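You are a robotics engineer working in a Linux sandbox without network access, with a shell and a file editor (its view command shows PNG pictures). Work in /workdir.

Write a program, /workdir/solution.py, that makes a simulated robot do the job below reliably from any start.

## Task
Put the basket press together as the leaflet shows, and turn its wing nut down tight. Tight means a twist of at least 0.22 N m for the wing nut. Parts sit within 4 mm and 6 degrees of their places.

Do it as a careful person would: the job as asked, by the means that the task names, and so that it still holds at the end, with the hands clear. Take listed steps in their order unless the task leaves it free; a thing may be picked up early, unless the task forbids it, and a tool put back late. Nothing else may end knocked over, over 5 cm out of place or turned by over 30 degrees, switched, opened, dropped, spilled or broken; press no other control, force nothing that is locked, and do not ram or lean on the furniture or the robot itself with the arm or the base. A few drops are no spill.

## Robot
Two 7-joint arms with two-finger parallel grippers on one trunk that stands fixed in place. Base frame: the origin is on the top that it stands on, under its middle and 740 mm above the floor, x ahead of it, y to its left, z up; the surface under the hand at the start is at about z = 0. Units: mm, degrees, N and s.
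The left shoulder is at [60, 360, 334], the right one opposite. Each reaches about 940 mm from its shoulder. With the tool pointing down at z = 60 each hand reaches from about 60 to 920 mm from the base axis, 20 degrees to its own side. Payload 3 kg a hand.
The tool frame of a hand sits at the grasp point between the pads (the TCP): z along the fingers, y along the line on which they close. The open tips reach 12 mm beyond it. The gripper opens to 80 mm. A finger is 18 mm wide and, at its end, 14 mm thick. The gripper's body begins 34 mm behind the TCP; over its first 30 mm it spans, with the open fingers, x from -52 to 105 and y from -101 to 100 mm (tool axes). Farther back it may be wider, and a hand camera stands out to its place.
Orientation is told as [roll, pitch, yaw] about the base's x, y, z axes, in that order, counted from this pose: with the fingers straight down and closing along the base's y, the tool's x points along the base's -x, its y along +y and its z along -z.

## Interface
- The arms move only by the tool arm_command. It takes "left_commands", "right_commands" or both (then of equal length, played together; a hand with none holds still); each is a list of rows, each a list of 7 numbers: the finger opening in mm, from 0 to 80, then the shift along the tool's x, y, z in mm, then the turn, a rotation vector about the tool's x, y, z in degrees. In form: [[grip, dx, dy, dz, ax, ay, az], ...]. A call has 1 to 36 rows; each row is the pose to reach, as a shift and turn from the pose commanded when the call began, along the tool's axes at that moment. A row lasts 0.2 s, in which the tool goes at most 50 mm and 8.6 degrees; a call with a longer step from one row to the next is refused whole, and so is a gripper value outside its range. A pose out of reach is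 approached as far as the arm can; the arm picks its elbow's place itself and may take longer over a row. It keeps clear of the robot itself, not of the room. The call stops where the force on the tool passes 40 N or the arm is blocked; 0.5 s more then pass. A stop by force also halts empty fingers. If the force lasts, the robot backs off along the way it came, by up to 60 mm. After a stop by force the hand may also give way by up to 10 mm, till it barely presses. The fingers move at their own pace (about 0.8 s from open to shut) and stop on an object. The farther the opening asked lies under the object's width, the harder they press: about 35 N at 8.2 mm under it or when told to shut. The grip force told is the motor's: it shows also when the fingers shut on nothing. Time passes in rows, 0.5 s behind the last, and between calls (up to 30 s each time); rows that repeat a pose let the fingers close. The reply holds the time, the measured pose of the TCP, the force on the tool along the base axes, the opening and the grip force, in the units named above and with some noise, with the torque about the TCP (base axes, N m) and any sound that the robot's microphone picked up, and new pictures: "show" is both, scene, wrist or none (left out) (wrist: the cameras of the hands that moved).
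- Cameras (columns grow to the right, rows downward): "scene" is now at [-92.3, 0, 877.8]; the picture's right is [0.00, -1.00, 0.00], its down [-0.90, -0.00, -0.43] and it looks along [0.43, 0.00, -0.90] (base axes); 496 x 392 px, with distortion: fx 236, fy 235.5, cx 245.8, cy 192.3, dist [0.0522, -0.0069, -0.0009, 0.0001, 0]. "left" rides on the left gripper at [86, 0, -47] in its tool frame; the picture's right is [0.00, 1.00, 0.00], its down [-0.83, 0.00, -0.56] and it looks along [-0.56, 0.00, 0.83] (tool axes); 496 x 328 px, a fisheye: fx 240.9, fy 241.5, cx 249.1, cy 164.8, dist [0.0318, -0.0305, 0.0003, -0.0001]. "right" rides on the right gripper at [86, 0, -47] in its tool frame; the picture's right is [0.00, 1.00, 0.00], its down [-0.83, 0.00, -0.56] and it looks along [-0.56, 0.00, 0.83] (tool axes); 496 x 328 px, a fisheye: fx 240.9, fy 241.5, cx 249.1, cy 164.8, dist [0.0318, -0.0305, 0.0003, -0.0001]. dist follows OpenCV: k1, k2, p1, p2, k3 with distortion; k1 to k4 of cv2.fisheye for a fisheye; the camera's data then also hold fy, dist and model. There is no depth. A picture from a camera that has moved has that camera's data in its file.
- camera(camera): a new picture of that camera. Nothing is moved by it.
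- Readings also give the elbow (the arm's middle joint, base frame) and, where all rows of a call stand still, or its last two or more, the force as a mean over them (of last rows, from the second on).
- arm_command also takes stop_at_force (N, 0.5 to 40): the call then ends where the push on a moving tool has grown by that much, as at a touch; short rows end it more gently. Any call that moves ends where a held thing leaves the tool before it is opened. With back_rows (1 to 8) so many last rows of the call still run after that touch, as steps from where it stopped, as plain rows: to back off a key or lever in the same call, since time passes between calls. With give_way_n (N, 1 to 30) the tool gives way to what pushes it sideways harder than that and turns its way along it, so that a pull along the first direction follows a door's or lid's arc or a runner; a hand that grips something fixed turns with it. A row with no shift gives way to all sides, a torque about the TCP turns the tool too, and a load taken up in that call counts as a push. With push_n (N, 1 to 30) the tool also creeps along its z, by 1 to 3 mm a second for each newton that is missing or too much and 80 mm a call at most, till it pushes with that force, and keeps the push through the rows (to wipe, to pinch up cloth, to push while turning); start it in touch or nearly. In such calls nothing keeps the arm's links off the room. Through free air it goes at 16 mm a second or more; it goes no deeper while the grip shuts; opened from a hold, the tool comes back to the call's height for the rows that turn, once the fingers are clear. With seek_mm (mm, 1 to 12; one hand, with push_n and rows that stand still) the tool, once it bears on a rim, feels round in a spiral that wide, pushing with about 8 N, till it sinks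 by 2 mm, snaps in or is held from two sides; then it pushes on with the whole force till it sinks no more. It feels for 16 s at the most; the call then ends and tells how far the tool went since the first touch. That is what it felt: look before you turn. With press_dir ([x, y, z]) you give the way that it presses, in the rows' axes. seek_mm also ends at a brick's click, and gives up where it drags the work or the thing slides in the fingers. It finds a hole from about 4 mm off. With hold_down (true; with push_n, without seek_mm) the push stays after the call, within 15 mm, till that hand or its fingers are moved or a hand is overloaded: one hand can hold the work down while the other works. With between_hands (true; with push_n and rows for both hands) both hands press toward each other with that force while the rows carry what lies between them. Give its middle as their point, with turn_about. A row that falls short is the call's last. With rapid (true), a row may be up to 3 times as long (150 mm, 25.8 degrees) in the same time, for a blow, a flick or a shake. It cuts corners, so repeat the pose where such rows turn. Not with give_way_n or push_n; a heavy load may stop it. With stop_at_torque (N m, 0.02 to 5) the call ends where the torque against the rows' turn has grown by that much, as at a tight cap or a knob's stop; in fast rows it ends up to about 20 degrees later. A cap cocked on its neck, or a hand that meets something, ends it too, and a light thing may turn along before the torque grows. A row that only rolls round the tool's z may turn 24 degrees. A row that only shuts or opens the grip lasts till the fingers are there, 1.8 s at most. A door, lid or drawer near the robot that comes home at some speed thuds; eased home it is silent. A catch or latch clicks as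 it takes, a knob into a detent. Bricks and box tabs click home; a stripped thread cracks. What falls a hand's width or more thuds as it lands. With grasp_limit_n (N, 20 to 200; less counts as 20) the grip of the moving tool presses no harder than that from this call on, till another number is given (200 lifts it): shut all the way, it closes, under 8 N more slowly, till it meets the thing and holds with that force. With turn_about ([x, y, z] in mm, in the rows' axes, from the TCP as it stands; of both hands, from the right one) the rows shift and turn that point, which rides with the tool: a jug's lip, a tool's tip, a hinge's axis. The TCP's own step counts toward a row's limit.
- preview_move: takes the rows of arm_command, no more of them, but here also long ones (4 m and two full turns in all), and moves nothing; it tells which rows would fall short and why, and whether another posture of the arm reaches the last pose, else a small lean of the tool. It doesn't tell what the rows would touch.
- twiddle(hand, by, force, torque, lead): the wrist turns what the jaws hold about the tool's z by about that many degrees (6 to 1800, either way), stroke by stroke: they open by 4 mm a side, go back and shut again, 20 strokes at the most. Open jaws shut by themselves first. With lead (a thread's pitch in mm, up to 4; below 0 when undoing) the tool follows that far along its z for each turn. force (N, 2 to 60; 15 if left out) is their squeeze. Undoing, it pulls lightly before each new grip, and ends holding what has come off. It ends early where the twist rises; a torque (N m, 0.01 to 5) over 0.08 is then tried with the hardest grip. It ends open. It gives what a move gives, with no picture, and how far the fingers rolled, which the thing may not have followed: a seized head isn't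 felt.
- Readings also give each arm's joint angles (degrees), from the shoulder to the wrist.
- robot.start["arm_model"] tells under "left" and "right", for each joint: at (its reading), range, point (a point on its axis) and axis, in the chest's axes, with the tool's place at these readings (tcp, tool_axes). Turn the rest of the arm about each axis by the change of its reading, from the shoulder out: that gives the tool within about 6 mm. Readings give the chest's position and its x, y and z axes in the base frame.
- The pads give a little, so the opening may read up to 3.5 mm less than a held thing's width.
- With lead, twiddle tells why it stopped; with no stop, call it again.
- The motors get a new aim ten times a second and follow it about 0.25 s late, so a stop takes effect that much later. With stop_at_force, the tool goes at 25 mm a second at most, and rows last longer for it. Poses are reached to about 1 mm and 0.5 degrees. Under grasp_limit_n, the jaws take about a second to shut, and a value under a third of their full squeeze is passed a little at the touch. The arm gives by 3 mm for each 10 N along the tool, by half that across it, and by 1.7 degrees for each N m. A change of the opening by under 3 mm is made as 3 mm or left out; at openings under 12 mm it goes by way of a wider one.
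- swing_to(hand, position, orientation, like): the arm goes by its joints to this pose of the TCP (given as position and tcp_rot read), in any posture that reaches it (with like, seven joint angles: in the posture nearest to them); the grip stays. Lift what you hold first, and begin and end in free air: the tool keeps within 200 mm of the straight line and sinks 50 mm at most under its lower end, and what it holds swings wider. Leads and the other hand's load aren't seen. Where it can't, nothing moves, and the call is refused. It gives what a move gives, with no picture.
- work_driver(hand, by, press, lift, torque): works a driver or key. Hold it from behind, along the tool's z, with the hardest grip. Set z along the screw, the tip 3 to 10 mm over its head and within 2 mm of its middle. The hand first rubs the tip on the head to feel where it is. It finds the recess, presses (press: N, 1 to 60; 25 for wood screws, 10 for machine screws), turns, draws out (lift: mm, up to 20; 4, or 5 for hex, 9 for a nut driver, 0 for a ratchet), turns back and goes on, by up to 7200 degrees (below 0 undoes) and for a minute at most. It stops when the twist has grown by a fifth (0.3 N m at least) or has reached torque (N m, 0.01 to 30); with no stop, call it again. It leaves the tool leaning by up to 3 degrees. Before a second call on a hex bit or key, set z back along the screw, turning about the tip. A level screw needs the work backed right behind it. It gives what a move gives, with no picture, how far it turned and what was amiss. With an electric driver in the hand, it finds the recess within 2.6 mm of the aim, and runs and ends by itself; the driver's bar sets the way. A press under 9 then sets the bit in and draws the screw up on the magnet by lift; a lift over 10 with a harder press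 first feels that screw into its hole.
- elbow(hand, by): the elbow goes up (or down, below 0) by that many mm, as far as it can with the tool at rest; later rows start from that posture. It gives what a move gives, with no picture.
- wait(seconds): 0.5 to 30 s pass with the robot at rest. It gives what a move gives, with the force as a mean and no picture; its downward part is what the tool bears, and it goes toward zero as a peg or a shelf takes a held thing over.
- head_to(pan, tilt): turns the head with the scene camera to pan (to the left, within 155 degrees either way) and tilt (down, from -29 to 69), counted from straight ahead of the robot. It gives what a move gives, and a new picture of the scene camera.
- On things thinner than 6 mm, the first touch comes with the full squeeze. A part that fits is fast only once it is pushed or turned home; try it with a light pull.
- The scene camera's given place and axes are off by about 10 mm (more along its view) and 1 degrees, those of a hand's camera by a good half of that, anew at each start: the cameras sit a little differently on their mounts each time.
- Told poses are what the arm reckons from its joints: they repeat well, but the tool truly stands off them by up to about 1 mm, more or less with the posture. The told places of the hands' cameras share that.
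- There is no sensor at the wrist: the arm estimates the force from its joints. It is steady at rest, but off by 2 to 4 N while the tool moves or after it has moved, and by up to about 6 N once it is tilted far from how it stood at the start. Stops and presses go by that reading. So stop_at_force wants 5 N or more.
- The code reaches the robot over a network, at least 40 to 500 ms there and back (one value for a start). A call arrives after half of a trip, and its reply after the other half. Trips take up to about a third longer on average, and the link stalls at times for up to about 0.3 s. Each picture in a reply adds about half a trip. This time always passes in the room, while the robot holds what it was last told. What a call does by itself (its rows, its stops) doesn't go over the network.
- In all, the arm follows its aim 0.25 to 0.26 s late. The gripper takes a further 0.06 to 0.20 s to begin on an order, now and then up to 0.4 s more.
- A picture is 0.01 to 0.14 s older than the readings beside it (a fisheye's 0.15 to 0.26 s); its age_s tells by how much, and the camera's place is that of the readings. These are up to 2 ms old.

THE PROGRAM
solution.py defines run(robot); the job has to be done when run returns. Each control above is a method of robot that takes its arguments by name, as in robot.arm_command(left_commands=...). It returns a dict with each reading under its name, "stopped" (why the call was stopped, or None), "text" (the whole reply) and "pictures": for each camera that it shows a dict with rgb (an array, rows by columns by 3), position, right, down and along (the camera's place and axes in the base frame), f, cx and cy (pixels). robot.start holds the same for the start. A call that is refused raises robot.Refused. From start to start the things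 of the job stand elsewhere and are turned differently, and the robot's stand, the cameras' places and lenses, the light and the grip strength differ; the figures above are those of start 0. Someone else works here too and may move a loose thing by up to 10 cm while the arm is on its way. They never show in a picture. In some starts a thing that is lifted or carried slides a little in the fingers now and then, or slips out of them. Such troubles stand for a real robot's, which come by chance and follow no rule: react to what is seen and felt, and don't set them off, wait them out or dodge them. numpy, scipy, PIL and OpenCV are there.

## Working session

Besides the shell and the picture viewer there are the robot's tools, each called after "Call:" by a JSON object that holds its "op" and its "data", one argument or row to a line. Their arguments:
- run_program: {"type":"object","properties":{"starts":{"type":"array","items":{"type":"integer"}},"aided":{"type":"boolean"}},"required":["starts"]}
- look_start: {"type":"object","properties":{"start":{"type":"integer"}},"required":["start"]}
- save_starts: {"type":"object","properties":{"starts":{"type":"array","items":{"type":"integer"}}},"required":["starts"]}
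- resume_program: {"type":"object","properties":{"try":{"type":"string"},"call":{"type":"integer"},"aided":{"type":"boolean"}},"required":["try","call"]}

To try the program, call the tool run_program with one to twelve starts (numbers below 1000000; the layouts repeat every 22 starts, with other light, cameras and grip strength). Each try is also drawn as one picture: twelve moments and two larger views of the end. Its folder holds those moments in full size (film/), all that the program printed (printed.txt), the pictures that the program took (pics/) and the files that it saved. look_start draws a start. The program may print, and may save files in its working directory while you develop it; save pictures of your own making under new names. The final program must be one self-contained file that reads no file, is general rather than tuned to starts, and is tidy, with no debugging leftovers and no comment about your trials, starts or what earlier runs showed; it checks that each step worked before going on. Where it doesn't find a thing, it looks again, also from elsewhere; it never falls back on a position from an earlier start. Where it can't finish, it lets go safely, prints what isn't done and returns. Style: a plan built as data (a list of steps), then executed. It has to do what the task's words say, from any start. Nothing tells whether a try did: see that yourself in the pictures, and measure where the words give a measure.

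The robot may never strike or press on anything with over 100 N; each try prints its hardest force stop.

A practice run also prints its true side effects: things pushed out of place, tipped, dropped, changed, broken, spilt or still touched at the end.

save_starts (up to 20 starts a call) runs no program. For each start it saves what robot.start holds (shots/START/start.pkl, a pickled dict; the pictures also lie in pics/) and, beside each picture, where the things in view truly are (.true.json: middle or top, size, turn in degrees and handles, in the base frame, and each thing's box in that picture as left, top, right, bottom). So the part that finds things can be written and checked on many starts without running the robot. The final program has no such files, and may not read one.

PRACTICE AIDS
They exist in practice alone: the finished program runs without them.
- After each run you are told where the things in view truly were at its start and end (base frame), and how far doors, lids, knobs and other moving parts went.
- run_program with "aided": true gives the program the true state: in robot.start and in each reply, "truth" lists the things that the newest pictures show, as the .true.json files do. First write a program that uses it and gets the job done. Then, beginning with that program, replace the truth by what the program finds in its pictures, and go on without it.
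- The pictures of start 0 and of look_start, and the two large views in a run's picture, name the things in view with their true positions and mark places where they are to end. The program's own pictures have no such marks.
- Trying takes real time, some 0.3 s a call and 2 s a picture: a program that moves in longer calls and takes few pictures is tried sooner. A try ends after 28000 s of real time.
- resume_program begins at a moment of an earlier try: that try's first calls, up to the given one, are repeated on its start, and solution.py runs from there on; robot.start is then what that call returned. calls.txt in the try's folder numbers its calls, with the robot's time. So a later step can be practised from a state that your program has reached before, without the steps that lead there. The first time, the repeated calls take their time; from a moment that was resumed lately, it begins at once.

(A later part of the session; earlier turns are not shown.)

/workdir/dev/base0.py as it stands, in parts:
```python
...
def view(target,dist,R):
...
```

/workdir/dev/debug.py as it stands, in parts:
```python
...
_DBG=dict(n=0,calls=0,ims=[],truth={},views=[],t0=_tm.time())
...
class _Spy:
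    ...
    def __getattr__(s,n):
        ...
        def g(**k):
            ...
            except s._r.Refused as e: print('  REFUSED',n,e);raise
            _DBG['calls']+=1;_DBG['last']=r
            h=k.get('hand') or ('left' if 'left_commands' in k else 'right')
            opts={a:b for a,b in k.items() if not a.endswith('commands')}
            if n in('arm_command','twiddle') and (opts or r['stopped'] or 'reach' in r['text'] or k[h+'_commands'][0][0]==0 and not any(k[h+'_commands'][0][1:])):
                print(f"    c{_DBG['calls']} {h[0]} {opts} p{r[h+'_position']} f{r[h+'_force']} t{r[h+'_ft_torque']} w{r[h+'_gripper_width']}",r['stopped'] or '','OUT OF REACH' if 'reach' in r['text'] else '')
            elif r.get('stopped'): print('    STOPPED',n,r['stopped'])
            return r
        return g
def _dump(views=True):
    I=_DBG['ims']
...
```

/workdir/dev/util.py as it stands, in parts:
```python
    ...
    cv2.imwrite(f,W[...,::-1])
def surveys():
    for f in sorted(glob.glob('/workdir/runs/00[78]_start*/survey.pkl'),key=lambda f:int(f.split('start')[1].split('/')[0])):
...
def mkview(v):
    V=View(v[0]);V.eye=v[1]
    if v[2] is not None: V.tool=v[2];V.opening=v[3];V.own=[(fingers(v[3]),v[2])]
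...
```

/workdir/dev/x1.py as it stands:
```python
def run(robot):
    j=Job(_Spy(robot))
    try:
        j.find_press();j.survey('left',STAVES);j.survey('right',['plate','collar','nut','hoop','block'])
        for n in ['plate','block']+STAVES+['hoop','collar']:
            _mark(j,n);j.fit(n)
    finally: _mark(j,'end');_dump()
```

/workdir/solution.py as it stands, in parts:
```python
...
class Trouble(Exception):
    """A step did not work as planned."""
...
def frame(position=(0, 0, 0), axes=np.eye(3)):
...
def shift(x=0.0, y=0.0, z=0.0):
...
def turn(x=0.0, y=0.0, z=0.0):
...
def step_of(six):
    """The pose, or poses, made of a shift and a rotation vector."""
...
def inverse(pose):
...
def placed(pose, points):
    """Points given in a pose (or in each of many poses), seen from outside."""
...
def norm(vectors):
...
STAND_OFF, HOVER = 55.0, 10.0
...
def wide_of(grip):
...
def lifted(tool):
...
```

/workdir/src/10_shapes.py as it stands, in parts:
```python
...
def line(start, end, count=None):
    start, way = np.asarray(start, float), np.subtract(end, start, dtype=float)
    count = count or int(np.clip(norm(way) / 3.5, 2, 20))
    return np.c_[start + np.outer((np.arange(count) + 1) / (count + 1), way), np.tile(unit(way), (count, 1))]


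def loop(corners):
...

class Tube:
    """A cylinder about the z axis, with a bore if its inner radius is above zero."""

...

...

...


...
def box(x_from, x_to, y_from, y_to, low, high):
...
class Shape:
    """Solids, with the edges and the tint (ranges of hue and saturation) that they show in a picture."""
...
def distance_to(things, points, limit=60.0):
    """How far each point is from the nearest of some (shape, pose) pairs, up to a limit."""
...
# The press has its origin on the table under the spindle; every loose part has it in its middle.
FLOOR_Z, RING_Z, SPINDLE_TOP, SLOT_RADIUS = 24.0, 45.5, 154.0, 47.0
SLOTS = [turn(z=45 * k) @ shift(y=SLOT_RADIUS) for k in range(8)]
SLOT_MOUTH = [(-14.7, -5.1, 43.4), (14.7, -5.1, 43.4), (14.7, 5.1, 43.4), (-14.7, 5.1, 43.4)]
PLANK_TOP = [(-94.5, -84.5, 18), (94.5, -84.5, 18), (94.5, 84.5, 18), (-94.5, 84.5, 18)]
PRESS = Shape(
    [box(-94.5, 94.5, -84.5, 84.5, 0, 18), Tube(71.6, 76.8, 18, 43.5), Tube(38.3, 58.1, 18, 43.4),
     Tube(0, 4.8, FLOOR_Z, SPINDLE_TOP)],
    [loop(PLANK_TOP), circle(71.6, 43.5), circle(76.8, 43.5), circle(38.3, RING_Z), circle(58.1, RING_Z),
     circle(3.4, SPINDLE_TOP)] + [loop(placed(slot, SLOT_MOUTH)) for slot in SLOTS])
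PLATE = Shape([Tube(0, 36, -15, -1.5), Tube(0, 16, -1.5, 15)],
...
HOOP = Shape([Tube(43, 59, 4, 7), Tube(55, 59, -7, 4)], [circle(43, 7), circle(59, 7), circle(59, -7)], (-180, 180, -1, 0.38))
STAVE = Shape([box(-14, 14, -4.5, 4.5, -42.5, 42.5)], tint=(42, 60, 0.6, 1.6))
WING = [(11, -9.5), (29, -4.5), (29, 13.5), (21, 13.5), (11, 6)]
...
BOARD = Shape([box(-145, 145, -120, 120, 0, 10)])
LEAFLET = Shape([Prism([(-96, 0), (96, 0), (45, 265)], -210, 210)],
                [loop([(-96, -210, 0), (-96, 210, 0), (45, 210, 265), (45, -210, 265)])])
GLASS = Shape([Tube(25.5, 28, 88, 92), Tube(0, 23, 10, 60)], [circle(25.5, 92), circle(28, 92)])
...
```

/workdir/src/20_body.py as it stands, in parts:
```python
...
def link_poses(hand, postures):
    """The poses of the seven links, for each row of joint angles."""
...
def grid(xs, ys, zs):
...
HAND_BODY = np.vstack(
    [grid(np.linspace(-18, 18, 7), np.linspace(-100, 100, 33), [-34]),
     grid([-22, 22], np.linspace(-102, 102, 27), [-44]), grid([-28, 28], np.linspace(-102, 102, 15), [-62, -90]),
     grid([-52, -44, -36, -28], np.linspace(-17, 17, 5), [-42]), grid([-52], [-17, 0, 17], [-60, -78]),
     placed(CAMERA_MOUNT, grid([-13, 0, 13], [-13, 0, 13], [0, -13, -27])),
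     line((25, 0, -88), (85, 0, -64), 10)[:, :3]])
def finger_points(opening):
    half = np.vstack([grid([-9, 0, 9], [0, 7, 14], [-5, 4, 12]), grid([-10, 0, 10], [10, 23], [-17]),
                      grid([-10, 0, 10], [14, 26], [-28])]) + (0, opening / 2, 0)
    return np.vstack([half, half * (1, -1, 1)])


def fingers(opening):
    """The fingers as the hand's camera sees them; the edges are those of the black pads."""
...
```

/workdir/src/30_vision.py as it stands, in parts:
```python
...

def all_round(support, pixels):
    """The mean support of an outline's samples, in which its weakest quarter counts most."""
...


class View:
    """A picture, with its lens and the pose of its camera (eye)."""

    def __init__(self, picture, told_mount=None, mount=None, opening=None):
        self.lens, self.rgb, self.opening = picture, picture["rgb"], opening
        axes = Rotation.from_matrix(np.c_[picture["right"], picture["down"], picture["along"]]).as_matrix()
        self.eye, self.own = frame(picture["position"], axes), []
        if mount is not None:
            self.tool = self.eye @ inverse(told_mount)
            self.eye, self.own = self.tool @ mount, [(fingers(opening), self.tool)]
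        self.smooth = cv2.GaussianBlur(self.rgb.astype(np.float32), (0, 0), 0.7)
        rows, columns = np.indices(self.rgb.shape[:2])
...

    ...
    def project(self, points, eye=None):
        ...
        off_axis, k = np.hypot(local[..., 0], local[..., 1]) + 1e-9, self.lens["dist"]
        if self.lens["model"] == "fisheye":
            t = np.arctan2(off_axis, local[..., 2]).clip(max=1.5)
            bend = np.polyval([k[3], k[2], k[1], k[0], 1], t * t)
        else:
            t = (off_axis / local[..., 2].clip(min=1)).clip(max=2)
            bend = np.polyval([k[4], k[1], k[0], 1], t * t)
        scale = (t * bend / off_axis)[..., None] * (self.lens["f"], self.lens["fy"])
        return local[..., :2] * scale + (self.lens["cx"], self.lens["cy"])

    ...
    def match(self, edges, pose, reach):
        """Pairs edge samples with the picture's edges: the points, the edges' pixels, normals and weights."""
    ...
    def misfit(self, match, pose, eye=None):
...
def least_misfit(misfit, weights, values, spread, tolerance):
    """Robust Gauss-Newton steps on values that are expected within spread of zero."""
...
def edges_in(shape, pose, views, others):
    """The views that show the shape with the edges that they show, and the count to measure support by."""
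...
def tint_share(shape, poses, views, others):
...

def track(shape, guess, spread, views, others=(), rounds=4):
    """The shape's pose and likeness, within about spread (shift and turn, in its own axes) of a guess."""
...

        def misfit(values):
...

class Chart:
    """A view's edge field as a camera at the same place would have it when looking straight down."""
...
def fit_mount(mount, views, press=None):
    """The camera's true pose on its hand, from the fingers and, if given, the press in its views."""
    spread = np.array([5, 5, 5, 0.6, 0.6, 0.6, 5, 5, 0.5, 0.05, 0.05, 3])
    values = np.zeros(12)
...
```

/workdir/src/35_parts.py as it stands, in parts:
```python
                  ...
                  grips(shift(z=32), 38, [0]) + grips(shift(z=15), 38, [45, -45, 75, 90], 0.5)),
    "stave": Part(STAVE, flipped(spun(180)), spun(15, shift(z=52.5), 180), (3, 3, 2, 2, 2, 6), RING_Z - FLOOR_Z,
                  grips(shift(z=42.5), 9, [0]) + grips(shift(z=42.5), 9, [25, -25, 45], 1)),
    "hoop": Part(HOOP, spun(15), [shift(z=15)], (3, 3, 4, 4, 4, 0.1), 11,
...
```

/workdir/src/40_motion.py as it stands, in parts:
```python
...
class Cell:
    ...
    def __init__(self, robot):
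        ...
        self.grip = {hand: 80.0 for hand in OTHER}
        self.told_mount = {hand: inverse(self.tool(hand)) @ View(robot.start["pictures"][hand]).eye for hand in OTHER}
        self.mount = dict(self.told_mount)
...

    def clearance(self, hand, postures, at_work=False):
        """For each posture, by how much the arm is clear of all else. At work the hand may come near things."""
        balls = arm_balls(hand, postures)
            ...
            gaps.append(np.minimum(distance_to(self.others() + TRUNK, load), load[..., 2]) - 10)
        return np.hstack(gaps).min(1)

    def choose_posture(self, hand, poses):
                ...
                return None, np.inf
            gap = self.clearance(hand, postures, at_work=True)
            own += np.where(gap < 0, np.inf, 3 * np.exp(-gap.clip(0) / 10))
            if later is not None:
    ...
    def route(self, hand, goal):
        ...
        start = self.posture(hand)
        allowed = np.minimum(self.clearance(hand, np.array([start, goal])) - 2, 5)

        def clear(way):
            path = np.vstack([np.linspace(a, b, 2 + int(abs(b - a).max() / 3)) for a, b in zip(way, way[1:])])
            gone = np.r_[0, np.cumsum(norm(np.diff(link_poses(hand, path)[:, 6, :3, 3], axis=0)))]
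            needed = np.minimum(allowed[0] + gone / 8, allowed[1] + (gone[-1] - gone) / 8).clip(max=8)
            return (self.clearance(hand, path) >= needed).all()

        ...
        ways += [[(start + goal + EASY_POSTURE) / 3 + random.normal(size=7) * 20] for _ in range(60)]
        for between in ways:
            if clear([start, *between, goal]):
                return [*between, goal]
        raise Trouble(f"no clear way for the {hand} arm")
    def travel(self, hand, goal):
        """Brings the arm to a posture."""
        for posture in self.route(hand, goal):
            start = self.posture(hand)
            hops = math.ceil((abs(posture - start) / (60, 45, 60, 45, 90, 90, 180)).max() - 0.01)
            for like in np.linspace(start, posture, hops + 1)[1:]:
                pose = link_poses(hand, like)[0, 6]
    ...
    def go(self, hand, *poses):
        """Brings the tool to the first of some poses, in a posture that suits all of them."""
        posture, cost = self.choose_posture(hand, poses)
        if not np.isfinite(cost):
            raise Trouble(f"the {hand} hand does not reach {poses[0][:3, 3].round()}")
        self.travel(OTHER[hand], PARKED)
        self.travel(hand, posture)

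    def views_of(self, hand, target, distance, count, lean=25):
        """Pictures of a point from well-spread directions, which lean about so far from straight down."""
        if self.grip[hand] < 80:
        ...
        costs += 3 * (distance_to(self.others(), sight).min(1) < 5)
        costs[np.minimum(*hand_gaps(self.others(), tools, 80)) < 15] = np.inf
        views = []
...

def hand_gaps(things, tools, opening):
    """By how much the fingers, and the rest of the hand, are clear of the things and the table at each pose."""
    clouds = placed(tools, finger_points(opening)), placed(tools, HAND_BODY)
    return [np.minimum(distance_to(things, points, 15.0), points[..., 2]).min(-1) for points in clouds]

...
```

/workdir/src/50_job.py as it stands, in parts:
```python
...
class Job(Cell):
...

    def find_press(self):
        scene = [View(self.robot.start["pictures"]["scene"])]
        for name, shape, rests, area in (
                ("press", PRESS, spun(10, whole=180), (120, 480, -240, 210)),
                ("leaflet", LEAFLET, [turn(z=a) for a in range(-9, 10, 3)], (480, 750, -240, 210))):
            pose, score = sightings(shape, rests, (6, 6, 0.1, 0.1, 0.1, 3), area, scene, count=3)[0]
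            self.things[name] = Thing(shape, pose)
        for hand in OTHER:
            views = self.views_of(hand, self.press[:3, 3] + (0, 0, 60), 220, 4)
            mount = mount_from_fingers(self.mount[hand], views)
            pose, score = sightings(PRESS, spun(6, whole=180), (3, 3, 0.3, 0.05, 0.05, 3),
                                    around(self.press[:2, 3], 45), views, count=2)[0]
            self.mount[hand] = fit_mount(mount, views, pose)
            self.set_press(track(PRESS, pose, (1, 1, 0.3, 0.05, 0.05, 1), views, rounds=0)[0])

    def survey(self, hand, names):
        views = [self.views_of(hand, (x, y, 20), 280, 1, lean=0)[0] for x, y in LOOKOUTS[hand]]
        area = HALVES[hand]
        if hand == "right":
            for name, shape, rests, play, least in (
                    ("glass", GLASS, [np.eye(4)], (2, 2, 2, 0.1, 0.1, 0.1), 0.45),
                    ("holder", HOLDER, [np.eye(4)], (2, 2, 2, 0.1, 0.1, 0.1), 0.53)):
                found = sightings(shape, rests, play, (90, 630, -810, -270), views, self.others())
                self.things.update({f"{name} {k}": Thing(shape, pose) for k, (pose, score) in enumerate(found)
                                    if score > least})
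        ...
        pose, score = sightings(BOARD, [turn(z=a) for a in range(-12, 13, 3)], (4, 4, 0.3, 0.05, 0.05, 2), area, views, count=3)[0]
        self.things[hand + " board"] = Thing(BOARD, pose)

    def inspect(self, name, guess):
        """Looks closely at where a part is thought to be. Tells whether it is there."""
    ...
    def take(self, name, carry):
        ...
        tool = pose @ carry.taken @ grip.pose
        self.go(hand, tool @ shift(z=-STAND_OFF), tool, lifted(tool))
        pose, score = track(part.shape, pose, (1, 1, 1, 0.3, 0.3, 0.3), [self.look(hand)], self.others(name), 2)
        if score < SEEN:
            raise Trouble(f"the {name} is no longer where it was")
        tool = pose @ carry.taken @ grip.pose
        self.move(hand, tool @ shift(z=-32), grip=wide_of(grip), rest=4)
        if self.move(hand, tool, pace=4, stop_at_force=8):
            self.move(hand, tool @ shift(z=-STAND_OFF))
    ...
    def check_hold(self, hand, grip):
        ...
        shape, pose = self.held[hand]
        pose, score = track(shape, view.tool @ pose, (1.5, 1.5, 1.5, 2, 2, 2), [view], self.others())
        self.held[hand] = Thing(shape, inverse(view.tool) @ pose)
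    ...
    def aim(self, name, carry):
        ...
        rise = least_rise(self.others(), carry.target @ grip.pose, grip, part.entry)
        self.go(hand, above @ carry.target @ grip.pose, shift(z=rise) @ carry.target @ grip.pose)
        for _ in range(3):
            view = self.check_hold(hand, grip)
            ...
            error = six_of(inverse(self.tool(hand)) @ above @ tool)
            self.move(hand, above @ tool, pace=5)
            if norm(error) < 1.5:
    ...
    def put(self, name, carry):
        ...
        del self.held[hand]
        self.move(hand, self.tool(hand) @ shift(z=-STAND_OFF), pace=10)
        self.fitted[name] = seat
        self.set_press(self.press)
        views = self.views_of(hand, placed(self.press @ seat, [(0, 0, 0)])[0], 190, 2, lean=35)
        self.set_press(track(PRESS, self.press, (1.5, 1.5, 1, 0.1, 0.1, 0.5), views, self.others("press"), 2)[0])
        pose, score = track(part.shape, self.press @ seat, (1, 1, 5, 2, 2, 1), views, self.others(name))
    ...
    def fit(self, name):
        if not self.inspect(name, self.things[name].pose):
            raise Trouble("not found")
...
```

View /tmp/m1.png

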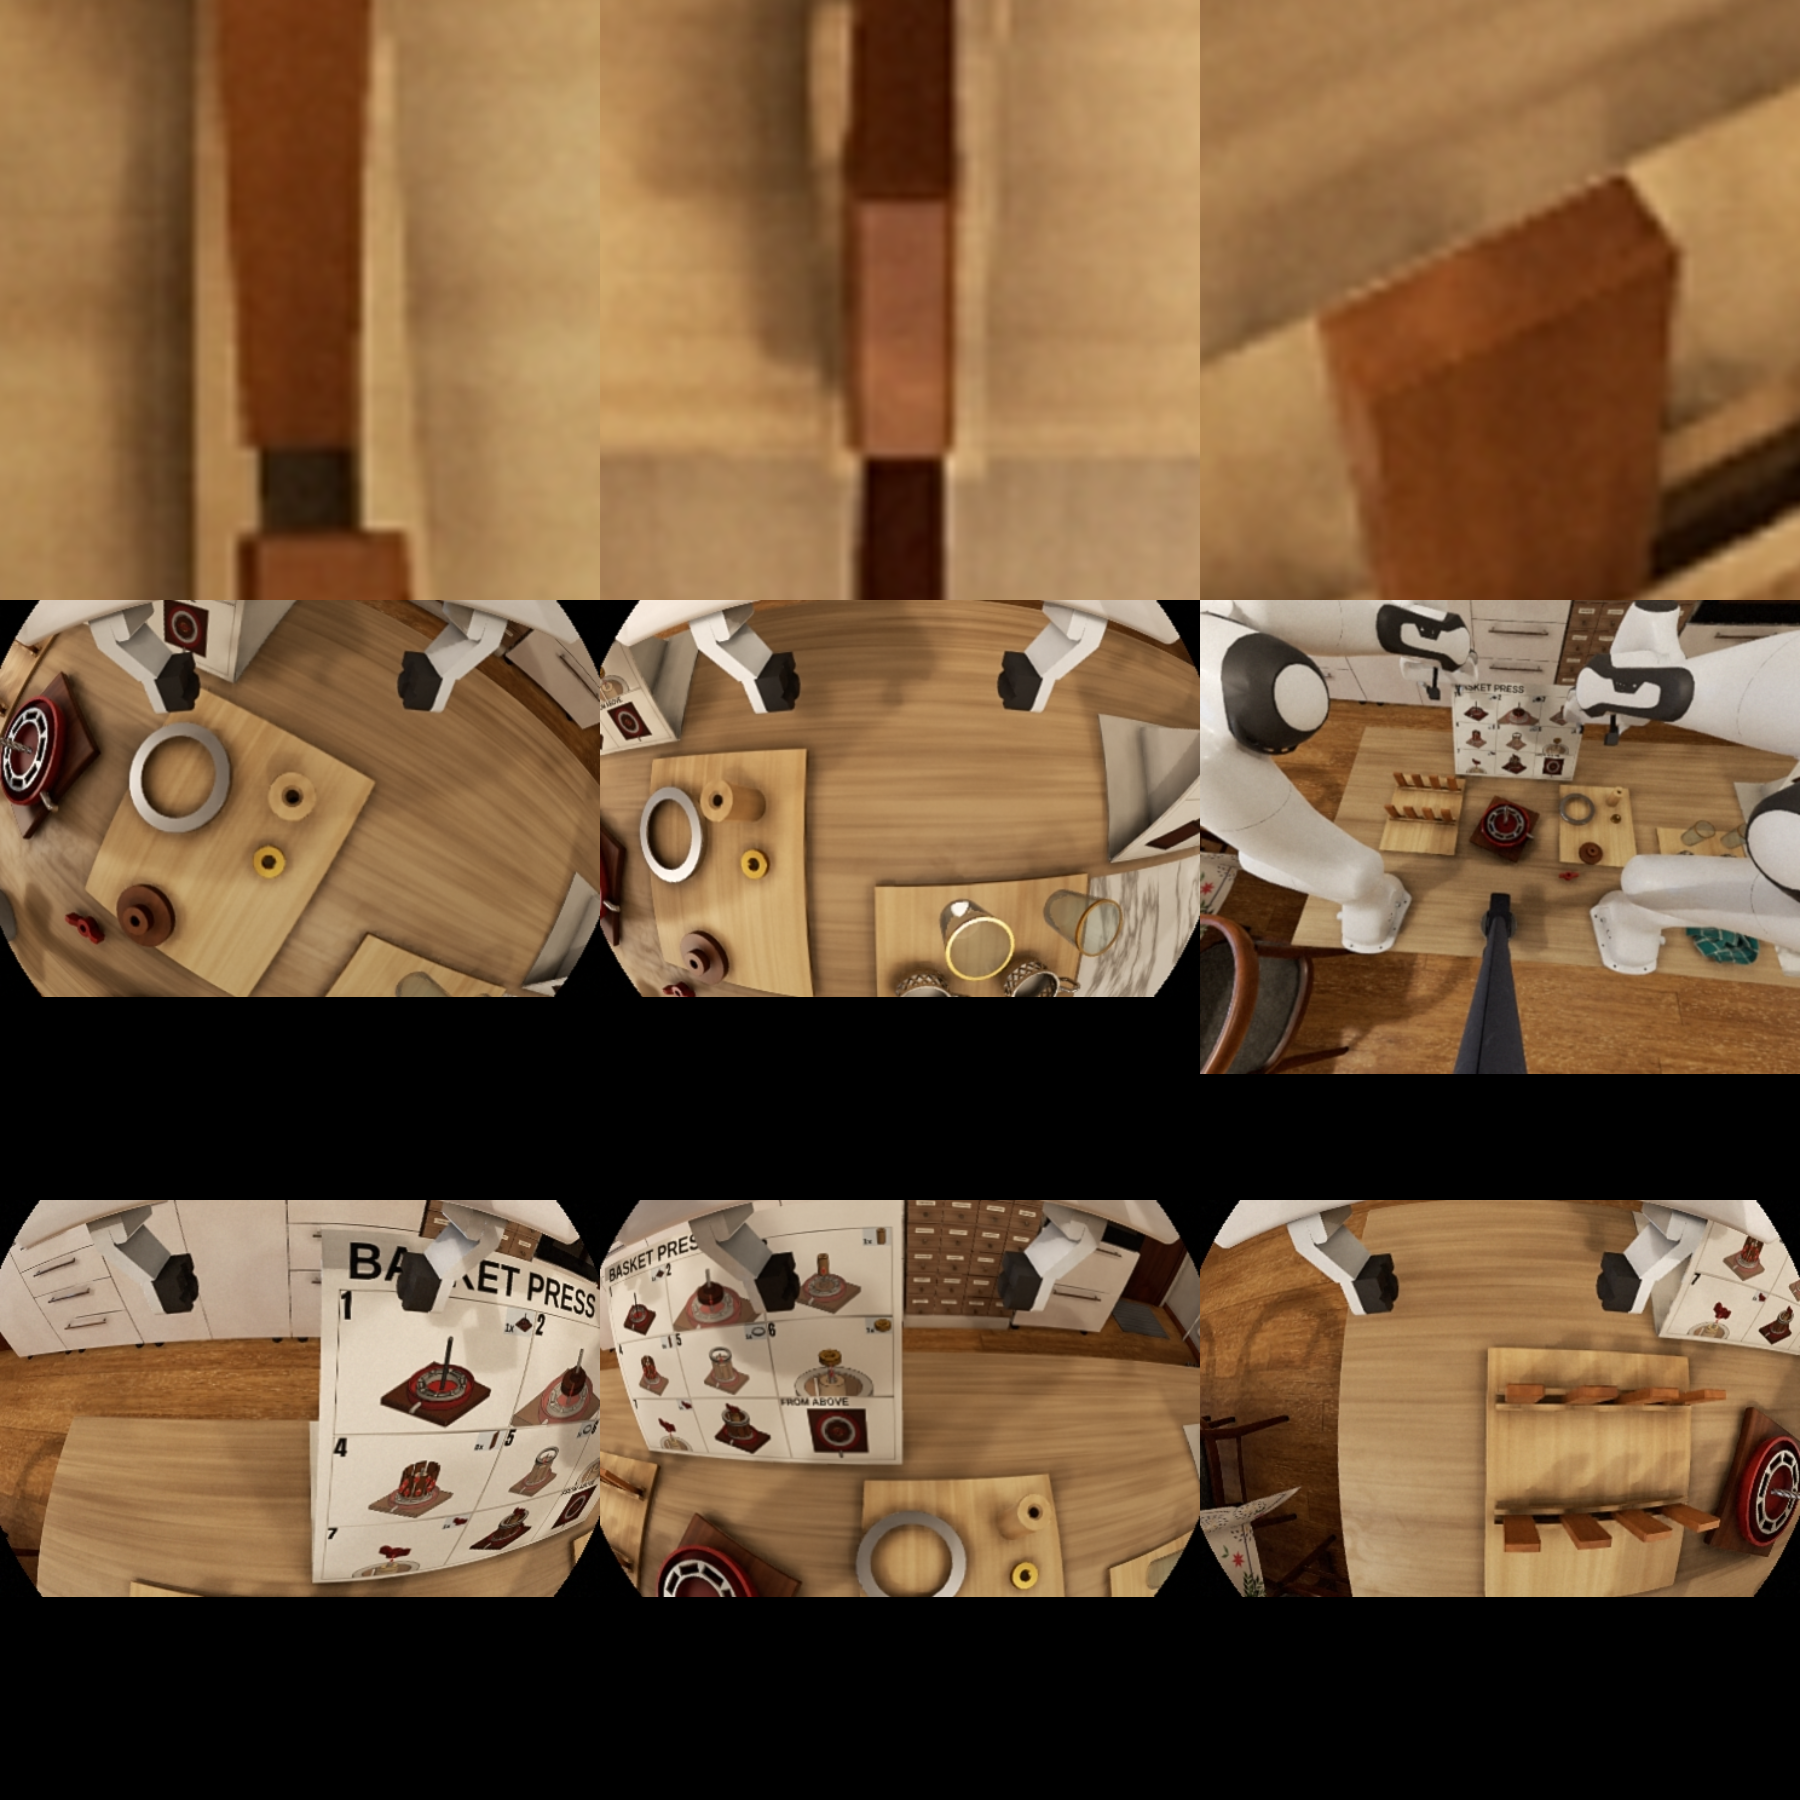

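```bash
cd /workdir && python3 - <<'E'
def sub(p,*pairs):
    t=open(p).read()
    for a,b in pairs:
        assert a in t,(p,a)
        t=t.replace(a,b)
    open(p,'w').write(t)
open('dev/ed.py','w').write('''def sub(p,*pairs):
    p='/workdir/'+p;t=open(p).read()
    for a,b in pairs:
        assert a in t,(p,a)
        t=t.replace(a,b)
    open(p,'w').write(t)
def between(p,a,b,new):
    p='/workdir/'+p;t=open(p).read();i=t.index(a);j=t.index(b,i+1) if b else len(t)
    open(p,'w').write(t[:i]+new+t[j:])
''')
sub('src/10_shapes.py',("= 24.0, 45.5","= 30.0, 45.5"),("norm(way) / 3.5, 2, 20)","norm(way) / 6, 4, 20)"),
("STAVE = Shape([box(-14, 14, -4.5, 4.5, -42.5, 42.5)], tint=(42, 60, 0.6, 1.6))",
"""STAVE = Shape([box(-14, 14, -4.5, 4.5, -40.7, 40.7), box(-12.7, 12.7, -3.3, 3.3, -42.5, 42.5)],
              [rectangle(12.7, 3.3, z) for z in (-42.5, 42.5)] + [box(-14, 14, -4.5, 4.5, -40.7, 40.7).edges],
              (42, 60, 0.6, 1.6))"""),
("""SLOT_MOUTH = [(-14.7, -5.1, 43.4), (14.7, -5.1, 43.4), (14.7, 5.1, 43.4), (-14.7, 5.1, 43.4)]
PLANK_TOP = [(-94.5, -84.5, 18), (94.5, -84.5, 18), (94.5, 84.5, 18), (-94.5, 84.5, 18)]
""",""),("loop(PLANK_TOP)","rectangle(94.5, 84.5, 18)"),("loop(placed(slot, SLOT_MOUTH))","rectangle(14.7, 5.1, 43.4, slot)"),
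("class Tube:","""def rectangle(x, y, z, pose=np.eye(4)):
    return loop(placed(pose, [(-x, -y, z), (x, -y, z), (x, y, z), (-x, y, z)]))


class Tube:"""),
("(45, -210, 265)])])","(45, -210, 265)])], (-180, 180, -1, 0.33))"),
("GLASS =","KEEP_OUT = Shape([box(0, 900, -900, 900, 0, 280)])\nGLASS ="))
sub('src/20_body.py',("""[-5, 4, 12]), grid([-10, 0, 10], [10, 23], [-17]),
                      grid([-10, 0, 10], [14, 26], [-28])])""","""[-4, 4, 12]), grid([-10, 0, 10], [12, 20], [-10]),
                      grid([-10, 0, 10], [18, 26], [-17, -27])])"""))
sub('src/30_vision.py',
('''    def __init__(self, picture, told_mount=None, mount=None, opening=None):
        self.lens, self.rgb, self.opening = picture, picture["rgb"], opening
        axes = Rotation.from_matrix(np.c_[picture["right"], picture["down"], picture["along"]]).as_matrix()
        self.eye, self.own = frame(picture["position"], axes), []
        if mount is not None:
            self.tool = self.eye @ inverse(told_mount)
            self.eye, self.own = self.tool @ mount, [(fingers(opening), self.tool)]
''','''    def __init__(self, picture, told_mount, mount, opening):
        self.lens, self.rgb, self.opening = picture, picture["rgb"], opening
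        self.tool = told_eye(picture) @ inverse(told_mount)
        self.eye, self.own = self.tool @ mount, [(fingers(opening), self.tool)]
'''),
('"""A picture, with its lens and the pose of its camera (eye)."""','"""A picture from a hand\'s fisheye camera, with the poses of that camera (eye) and of the tool."""'),
('def all_round(','''def told_eye(picture):
    axes = Rotation.from_matrix(np.c_[picture["right"], picture["down"], picture["along"]]).as_matrix()
    return frame(picture["position"], axes)


def all_round('''),
('''        if self.lens["model"] == "fisheye":
            t = np.arctan2(off_axis, local[..., 2]).clip(max=1.5)
            bend = np.polyval([k[3], k[2], k[1], k[0], 1], t * t)
        else:
            t = (off_axis / local[..., 2].clip(min=1)).clip(max=2)
            bend = np.polyval([k[4], k[1], k[0], 1], t * t)
''','''        t = np.arctan2(off_axis, local[..., 2]).clip(max=1.5)
        bend = np.polyval([k[3], k[2], k[1], k[0], 1], t * t)
'''))
import sys;sys.path.insert(0,'dev')
from ed import between
between('src/30_vision.py','def track(','class Chart','''def track(shape, guess, spread, views, others=(), rounds=4, pivot=None):
    """The shape's pose and likeness, within about spread (shift and turn, in a pivot's or its own axes) of a guess."""
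    spread, six, random = np.asarray(spread, float), np.zeros(6), np.random.default_rng(0)
    pivot = guess if pivot is None else pivot
    offset = inverse(pivot) @ guess

    def pose_at(values):
        return pivot @ step_of(values) @ offset
    for k in range(rounds):
        trials = six + np.r_[np.zeros((1, 6)), random.normal(size=(400, 6))] * spread * 0.6 ** k
        poses = pose_at(trials)
        seen, count = edges_in(shape, poses[0], views, others)
        support = sum(view.support(edges, poses, 2.0 * 0.6 ** k).sum(1) for view, edges in seen) / count
        support += 0.5 * tint_share(shape, poses, views, others)
        six = trials[np.argmax(support - 0.001 * ((trials / spread) ** 2).sum(1))]
    seen, _ = edges_in(shape, pose_at(six), views, others)
    for reach in (3, 2, 1.5) if seen else ():
        matches = [(view, view.match(edges, pose_at(six), reach)) for view, edges in seen]
        six = least_misfit(lambda values: np.concatenate([v.misfit(match, pose_at(values)) for v, match in matches]),
                           np.concatenate([match[3] for _, match in matches]), six, spread, reach / 3)
    return pose_at(six), likeness(shape, pose_at(six), views, others)


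''')
sub('src/40_motion.py',('View(robot.start["pictures"][hand]).eye','told_eye(robot.start["pictures"][hand])'),
('        return np.hstack(gaps).min(1)','        return np.hstack(gaps)'),
('by how much the arm is clear of all else','by how much each bit of the arm is clear. At work'.replace('. At work','')),
('at_work=True)\n','at_work=True).min(1)\n'),
('''        allowed = np.minimum(self.clearance(hand, np.array([start, goal])) - 2, 5)

        def clear(way):''','''        at_ends = self.clearance(hand, np.array([start, goal])) - 3

        def clear(way, margin):'''),
('''axis=0)))]
            needed = np.minimum(allowed[0] + gone / 8, allowed[1] + (gone[-1] - gone) / 8).clip(max=8)
            return (self.clearance(hand, path) >= needed).all()''','''axis=0)))][:, None]
            needed = np.minimum(at_ends[0] + gone / 10, at_ends[1] + (gone[-1] - gone) / 10).clip(max=margin)
            return (self.clearance(hand, path) >= needed).all()'''),
('''        for between in ways:
            if clear([start, *between, goal]):
                return [*between, goal]''','''        for margin, count in ((15, 13), (3, len(ways))):
            for between in ways[:count]:
                if clear([start, *between, goal], margin):
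                    return [*between, goal]'''),
('''        """Brings the arm to a posture."""
''','''        """Brings the arm to a posture."""
        free = self.in_free_air(hand, self.tool(hand))
        if free[2, 3] > self.tool(hand)[2, 3]:
            self.glide(hand, free)
'''),
('''    def clearance(''','''    def glide(self, hand, pose, pace=20.0):
        """Goes straight to a pose through free air."""
        if self.move(hand, pose, pace=pace):
            raise Trouble(f"the {hand} hand was stopped: {self.reply['stopped']}")

    def in_free_air(self, hand, pose):
        """The pose, or the lowest one above it, at which the hand and its load are well clear of all things."""
        points = [finger_points(self.opening(hand)), HAND_BODY[::3]]
        if hand in self.held:
            points.append(placed(self.held[hand].pose, self.held[hand].shape.surface))
        for rise in range(0, 200, 10):
            if distance_to(self.others(), placed(shift(z=rise) @ pose, np.vstack(points))).min() > 32:
                return shift(z=rise) @ pose
        return pose

    def clearance('''),
('''        posture, cost = self.choose_posture(hand, poses)
        if not np.isfinite(cost):''','''        entry = self.in_free_air(hand, poses[0])
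        from_above = entry[2, 3] > poses[0][2, 3]
        posture, cost = self.choose_posture(hand, [entry, *poses] if from_above else poses)
        if not np.isfinite(cost):'''),
('''        self.travel(hand, posture)
''','''        self.travel(hand, posture)
        if from_above:
            self.glide(hand, poses[0])
'''),("tools, 80)) < 15] = np.inf","tools, 80, 40.0)) < 40] = np.inf"),
("def hand_gaps(things, tools, opening):","def hand_gaps(things, tools, opening, limit=15.0):"),("points, 15.0), points","points, limit), points"))
between('src/50_job.py','    def find_press','    def survey','''    def find_press(self):
        """Finds the press and the leaflet from high up, and how the cameras truly sit on the hands."""
        self.things["unseen"] = Thing(KEEP_OUT, shift(x=420))
        views = []
        for hand, y in (("left", 40), ("right", -40)):
            new = [self.views_of(hand, (300, y, 0), 430, 1, lean=0)[0]]
            self.go(hand, viewpoint((560, y, 100), 420, 0, 36))
            new.append(self.look(hand))
            self.mount[hand] = mount_from_fingers(self.mount[hand], new)
            views += new
        for name, shape, rests, area in (
                ("press", PRESS, spun(10, whole=180), (120, 480, -270, 180)),
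                ("leaflet", LEAFLET, [turn(z=a) for a in range(-8, 9, 2)], (480, 750, -240, 210))):
            pose, score = sightings(shape, rests, (4, 4, 1, 0.1, 0.1, 2), area, views, count=3)[0]
            self.things[name] = Thing(shape, pose)
        del self.things["unseen"]

    def calibrate(self, hand):
        views = self.views_of(hand, self.press[:3, 3] + (0, 0, 60), 220, 4)
        pose, score = track(PRESS, self.press, (2, 2, 1, 0.1, 0.1, 2), views)
        self.mount[hand] = fit_mount(self.mount[hand], views, pose)
        self.set_press(track(PRESS, pose, (1, 1, 1, 0.1, 0.1, 1), views, rounds=0)[0])

''')
sub('src/30_vision.py',("5, 5, 0.5, 0.05, 0.05, 3])","5, 5, 3, 0.1, 0.1, 3])"))
sub('src/50_job.py',('''        self.things[hand + " board"] = Thing(BOARD, pose)
''','''        self.things[hand + " board"] = Thing(BOARD, pose)
        self.things["beyond the " + hand] = Thing(KEEP_OUT, pose @ turn(z=90 * np.sign(pose[1, 3])) @ shift(x=400))
'''),
("""(1.5, 1.5, 1.5, 2, 2, 2), [view], self.others())""","""(1.5, 0.7, 1.5, 1, 4, 1), [view], self.others(), pivot=view.tool)"""),
("""        self.go(hand, above @ carry.target @ grip.pose, shift(z=rise) @ carry.target @ grip.pose)
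""","""        tool = carry.target @ grip.pose
        self.go(hand, self.in_free_air(hand, above @ tool), above @ tool, shift(z=rise) @ tool)
"""),("self.move(hand, above @ tool, pace=5)","self.glide(hand, above @ tool, pace=12)"),
("""        if not self.inspect(name, self.things[name].pose):""","""        if kind_of(name) != "stave" and not self.inspect(name, self.things[name].pose):"""),
("""        self.move(hand, self.tool(hand) @ shift(z=-STAND_OFF), pace=10)
""","""        self.move(hand, self.tool(hand) @ shift(z=-STAND_OFF), pace=10)
"""),
("""        views = self.views_of(hand, placed(self.press @ seat, [(0, 0, 0)])[0], 190, 2, lean=35)
""","""        views = [self.look(hand)]
"""),
("""        self.go(hand, tool @ shift(z=-STAND_OFF), tool, lifted(tool))
""","""        self.go(hand, tool @ shift(z=-STAND_OFF), tool, lifted(tool))
        self.move(hand, grip=wide_of(grip), rest=0)
"""),("""        self.move(hand, tool @ shift(z=-32), grip=wide_of(grip), rest=4)
""","""        self.glide(hand, tool @ shift(z=-30))
"""))
sub('src/35_parts.py',("(3, 3, 2, 2, 2, 6)","(3, 3, 1, 1, 1, 6)"),("shift(z=42.5), 9, [0])","shift(z=42), 9, [0])"))
sub('dev/util.py',("V=View(v[0]);V.eye=v[1]","V=View(v[0],np.eye(4),np.eye(4),80);V.eye=v[1]"))
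sub('dev/x1.py',("j.find_press();j.survey('left',STAVES);j.survey('right',['plate','collar','nut','hoop','block'])","j.find_press();j.calibrate('left');j.survey('left',STAVES);j.calibrate('right');j.survey('right',['plate','collar','nut','hoop','block'])"))
sub('dev/debug.py',("            _DBG['calls']+=1;_DBG['last']=r\n","""            _DBG['calls']+=1;_DBG['last']=r
            for t in r.get('truth') or []:
                if t['name'] in('basket press','press leaflet','stave board','fittings board'):
                    o=_DBG['truth'].setdefault(t['name'],t)
                    if norm(np.subtract(o['centre'],t['centre']))>0.9 or abs(o['yaw']-t['yaw'])>1.5: print('  !!MOVED',t['name'],o['centre'],o['yaw'],'->',t['centre'],t['yaw'],'by call',_DBG['calls']);_DBG['truth'][t['name']]=t
            if r.get('sound') or r.get('heard'): print('  SOUND',_DBG['calls'],r.get('sound') or r.get('heard'))
            for key in r:
                if key not in _DBG.setdefault('keys',set(s._r.start)): _DBG['keys'].add(key);print('  NEWKEY',key,str(r[key])[:150])
"""))
E
dev/build.sh dev/debug.py dev/x1.py && python3 -c "
import solution as s
print(s.link_poses('right',s.PARKED)[0,6].round(1), s.viewpoint((560,0,100),420,0,36).round(1))"
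```

```text
[[  -1.    -0.2   -0.   428.4]
 [  -0.2    1.     0.  -617.9]
 [   0.     0.    -1.   432.5]
 [   0.     0.     0.     1. ]] [[ -1.    0.    0.  400.2]
 [  0.    1.    0.    0. ]
 [ -0.    0.   -1.  394.8]
 [  0.    0.    0.    1. ]]
```

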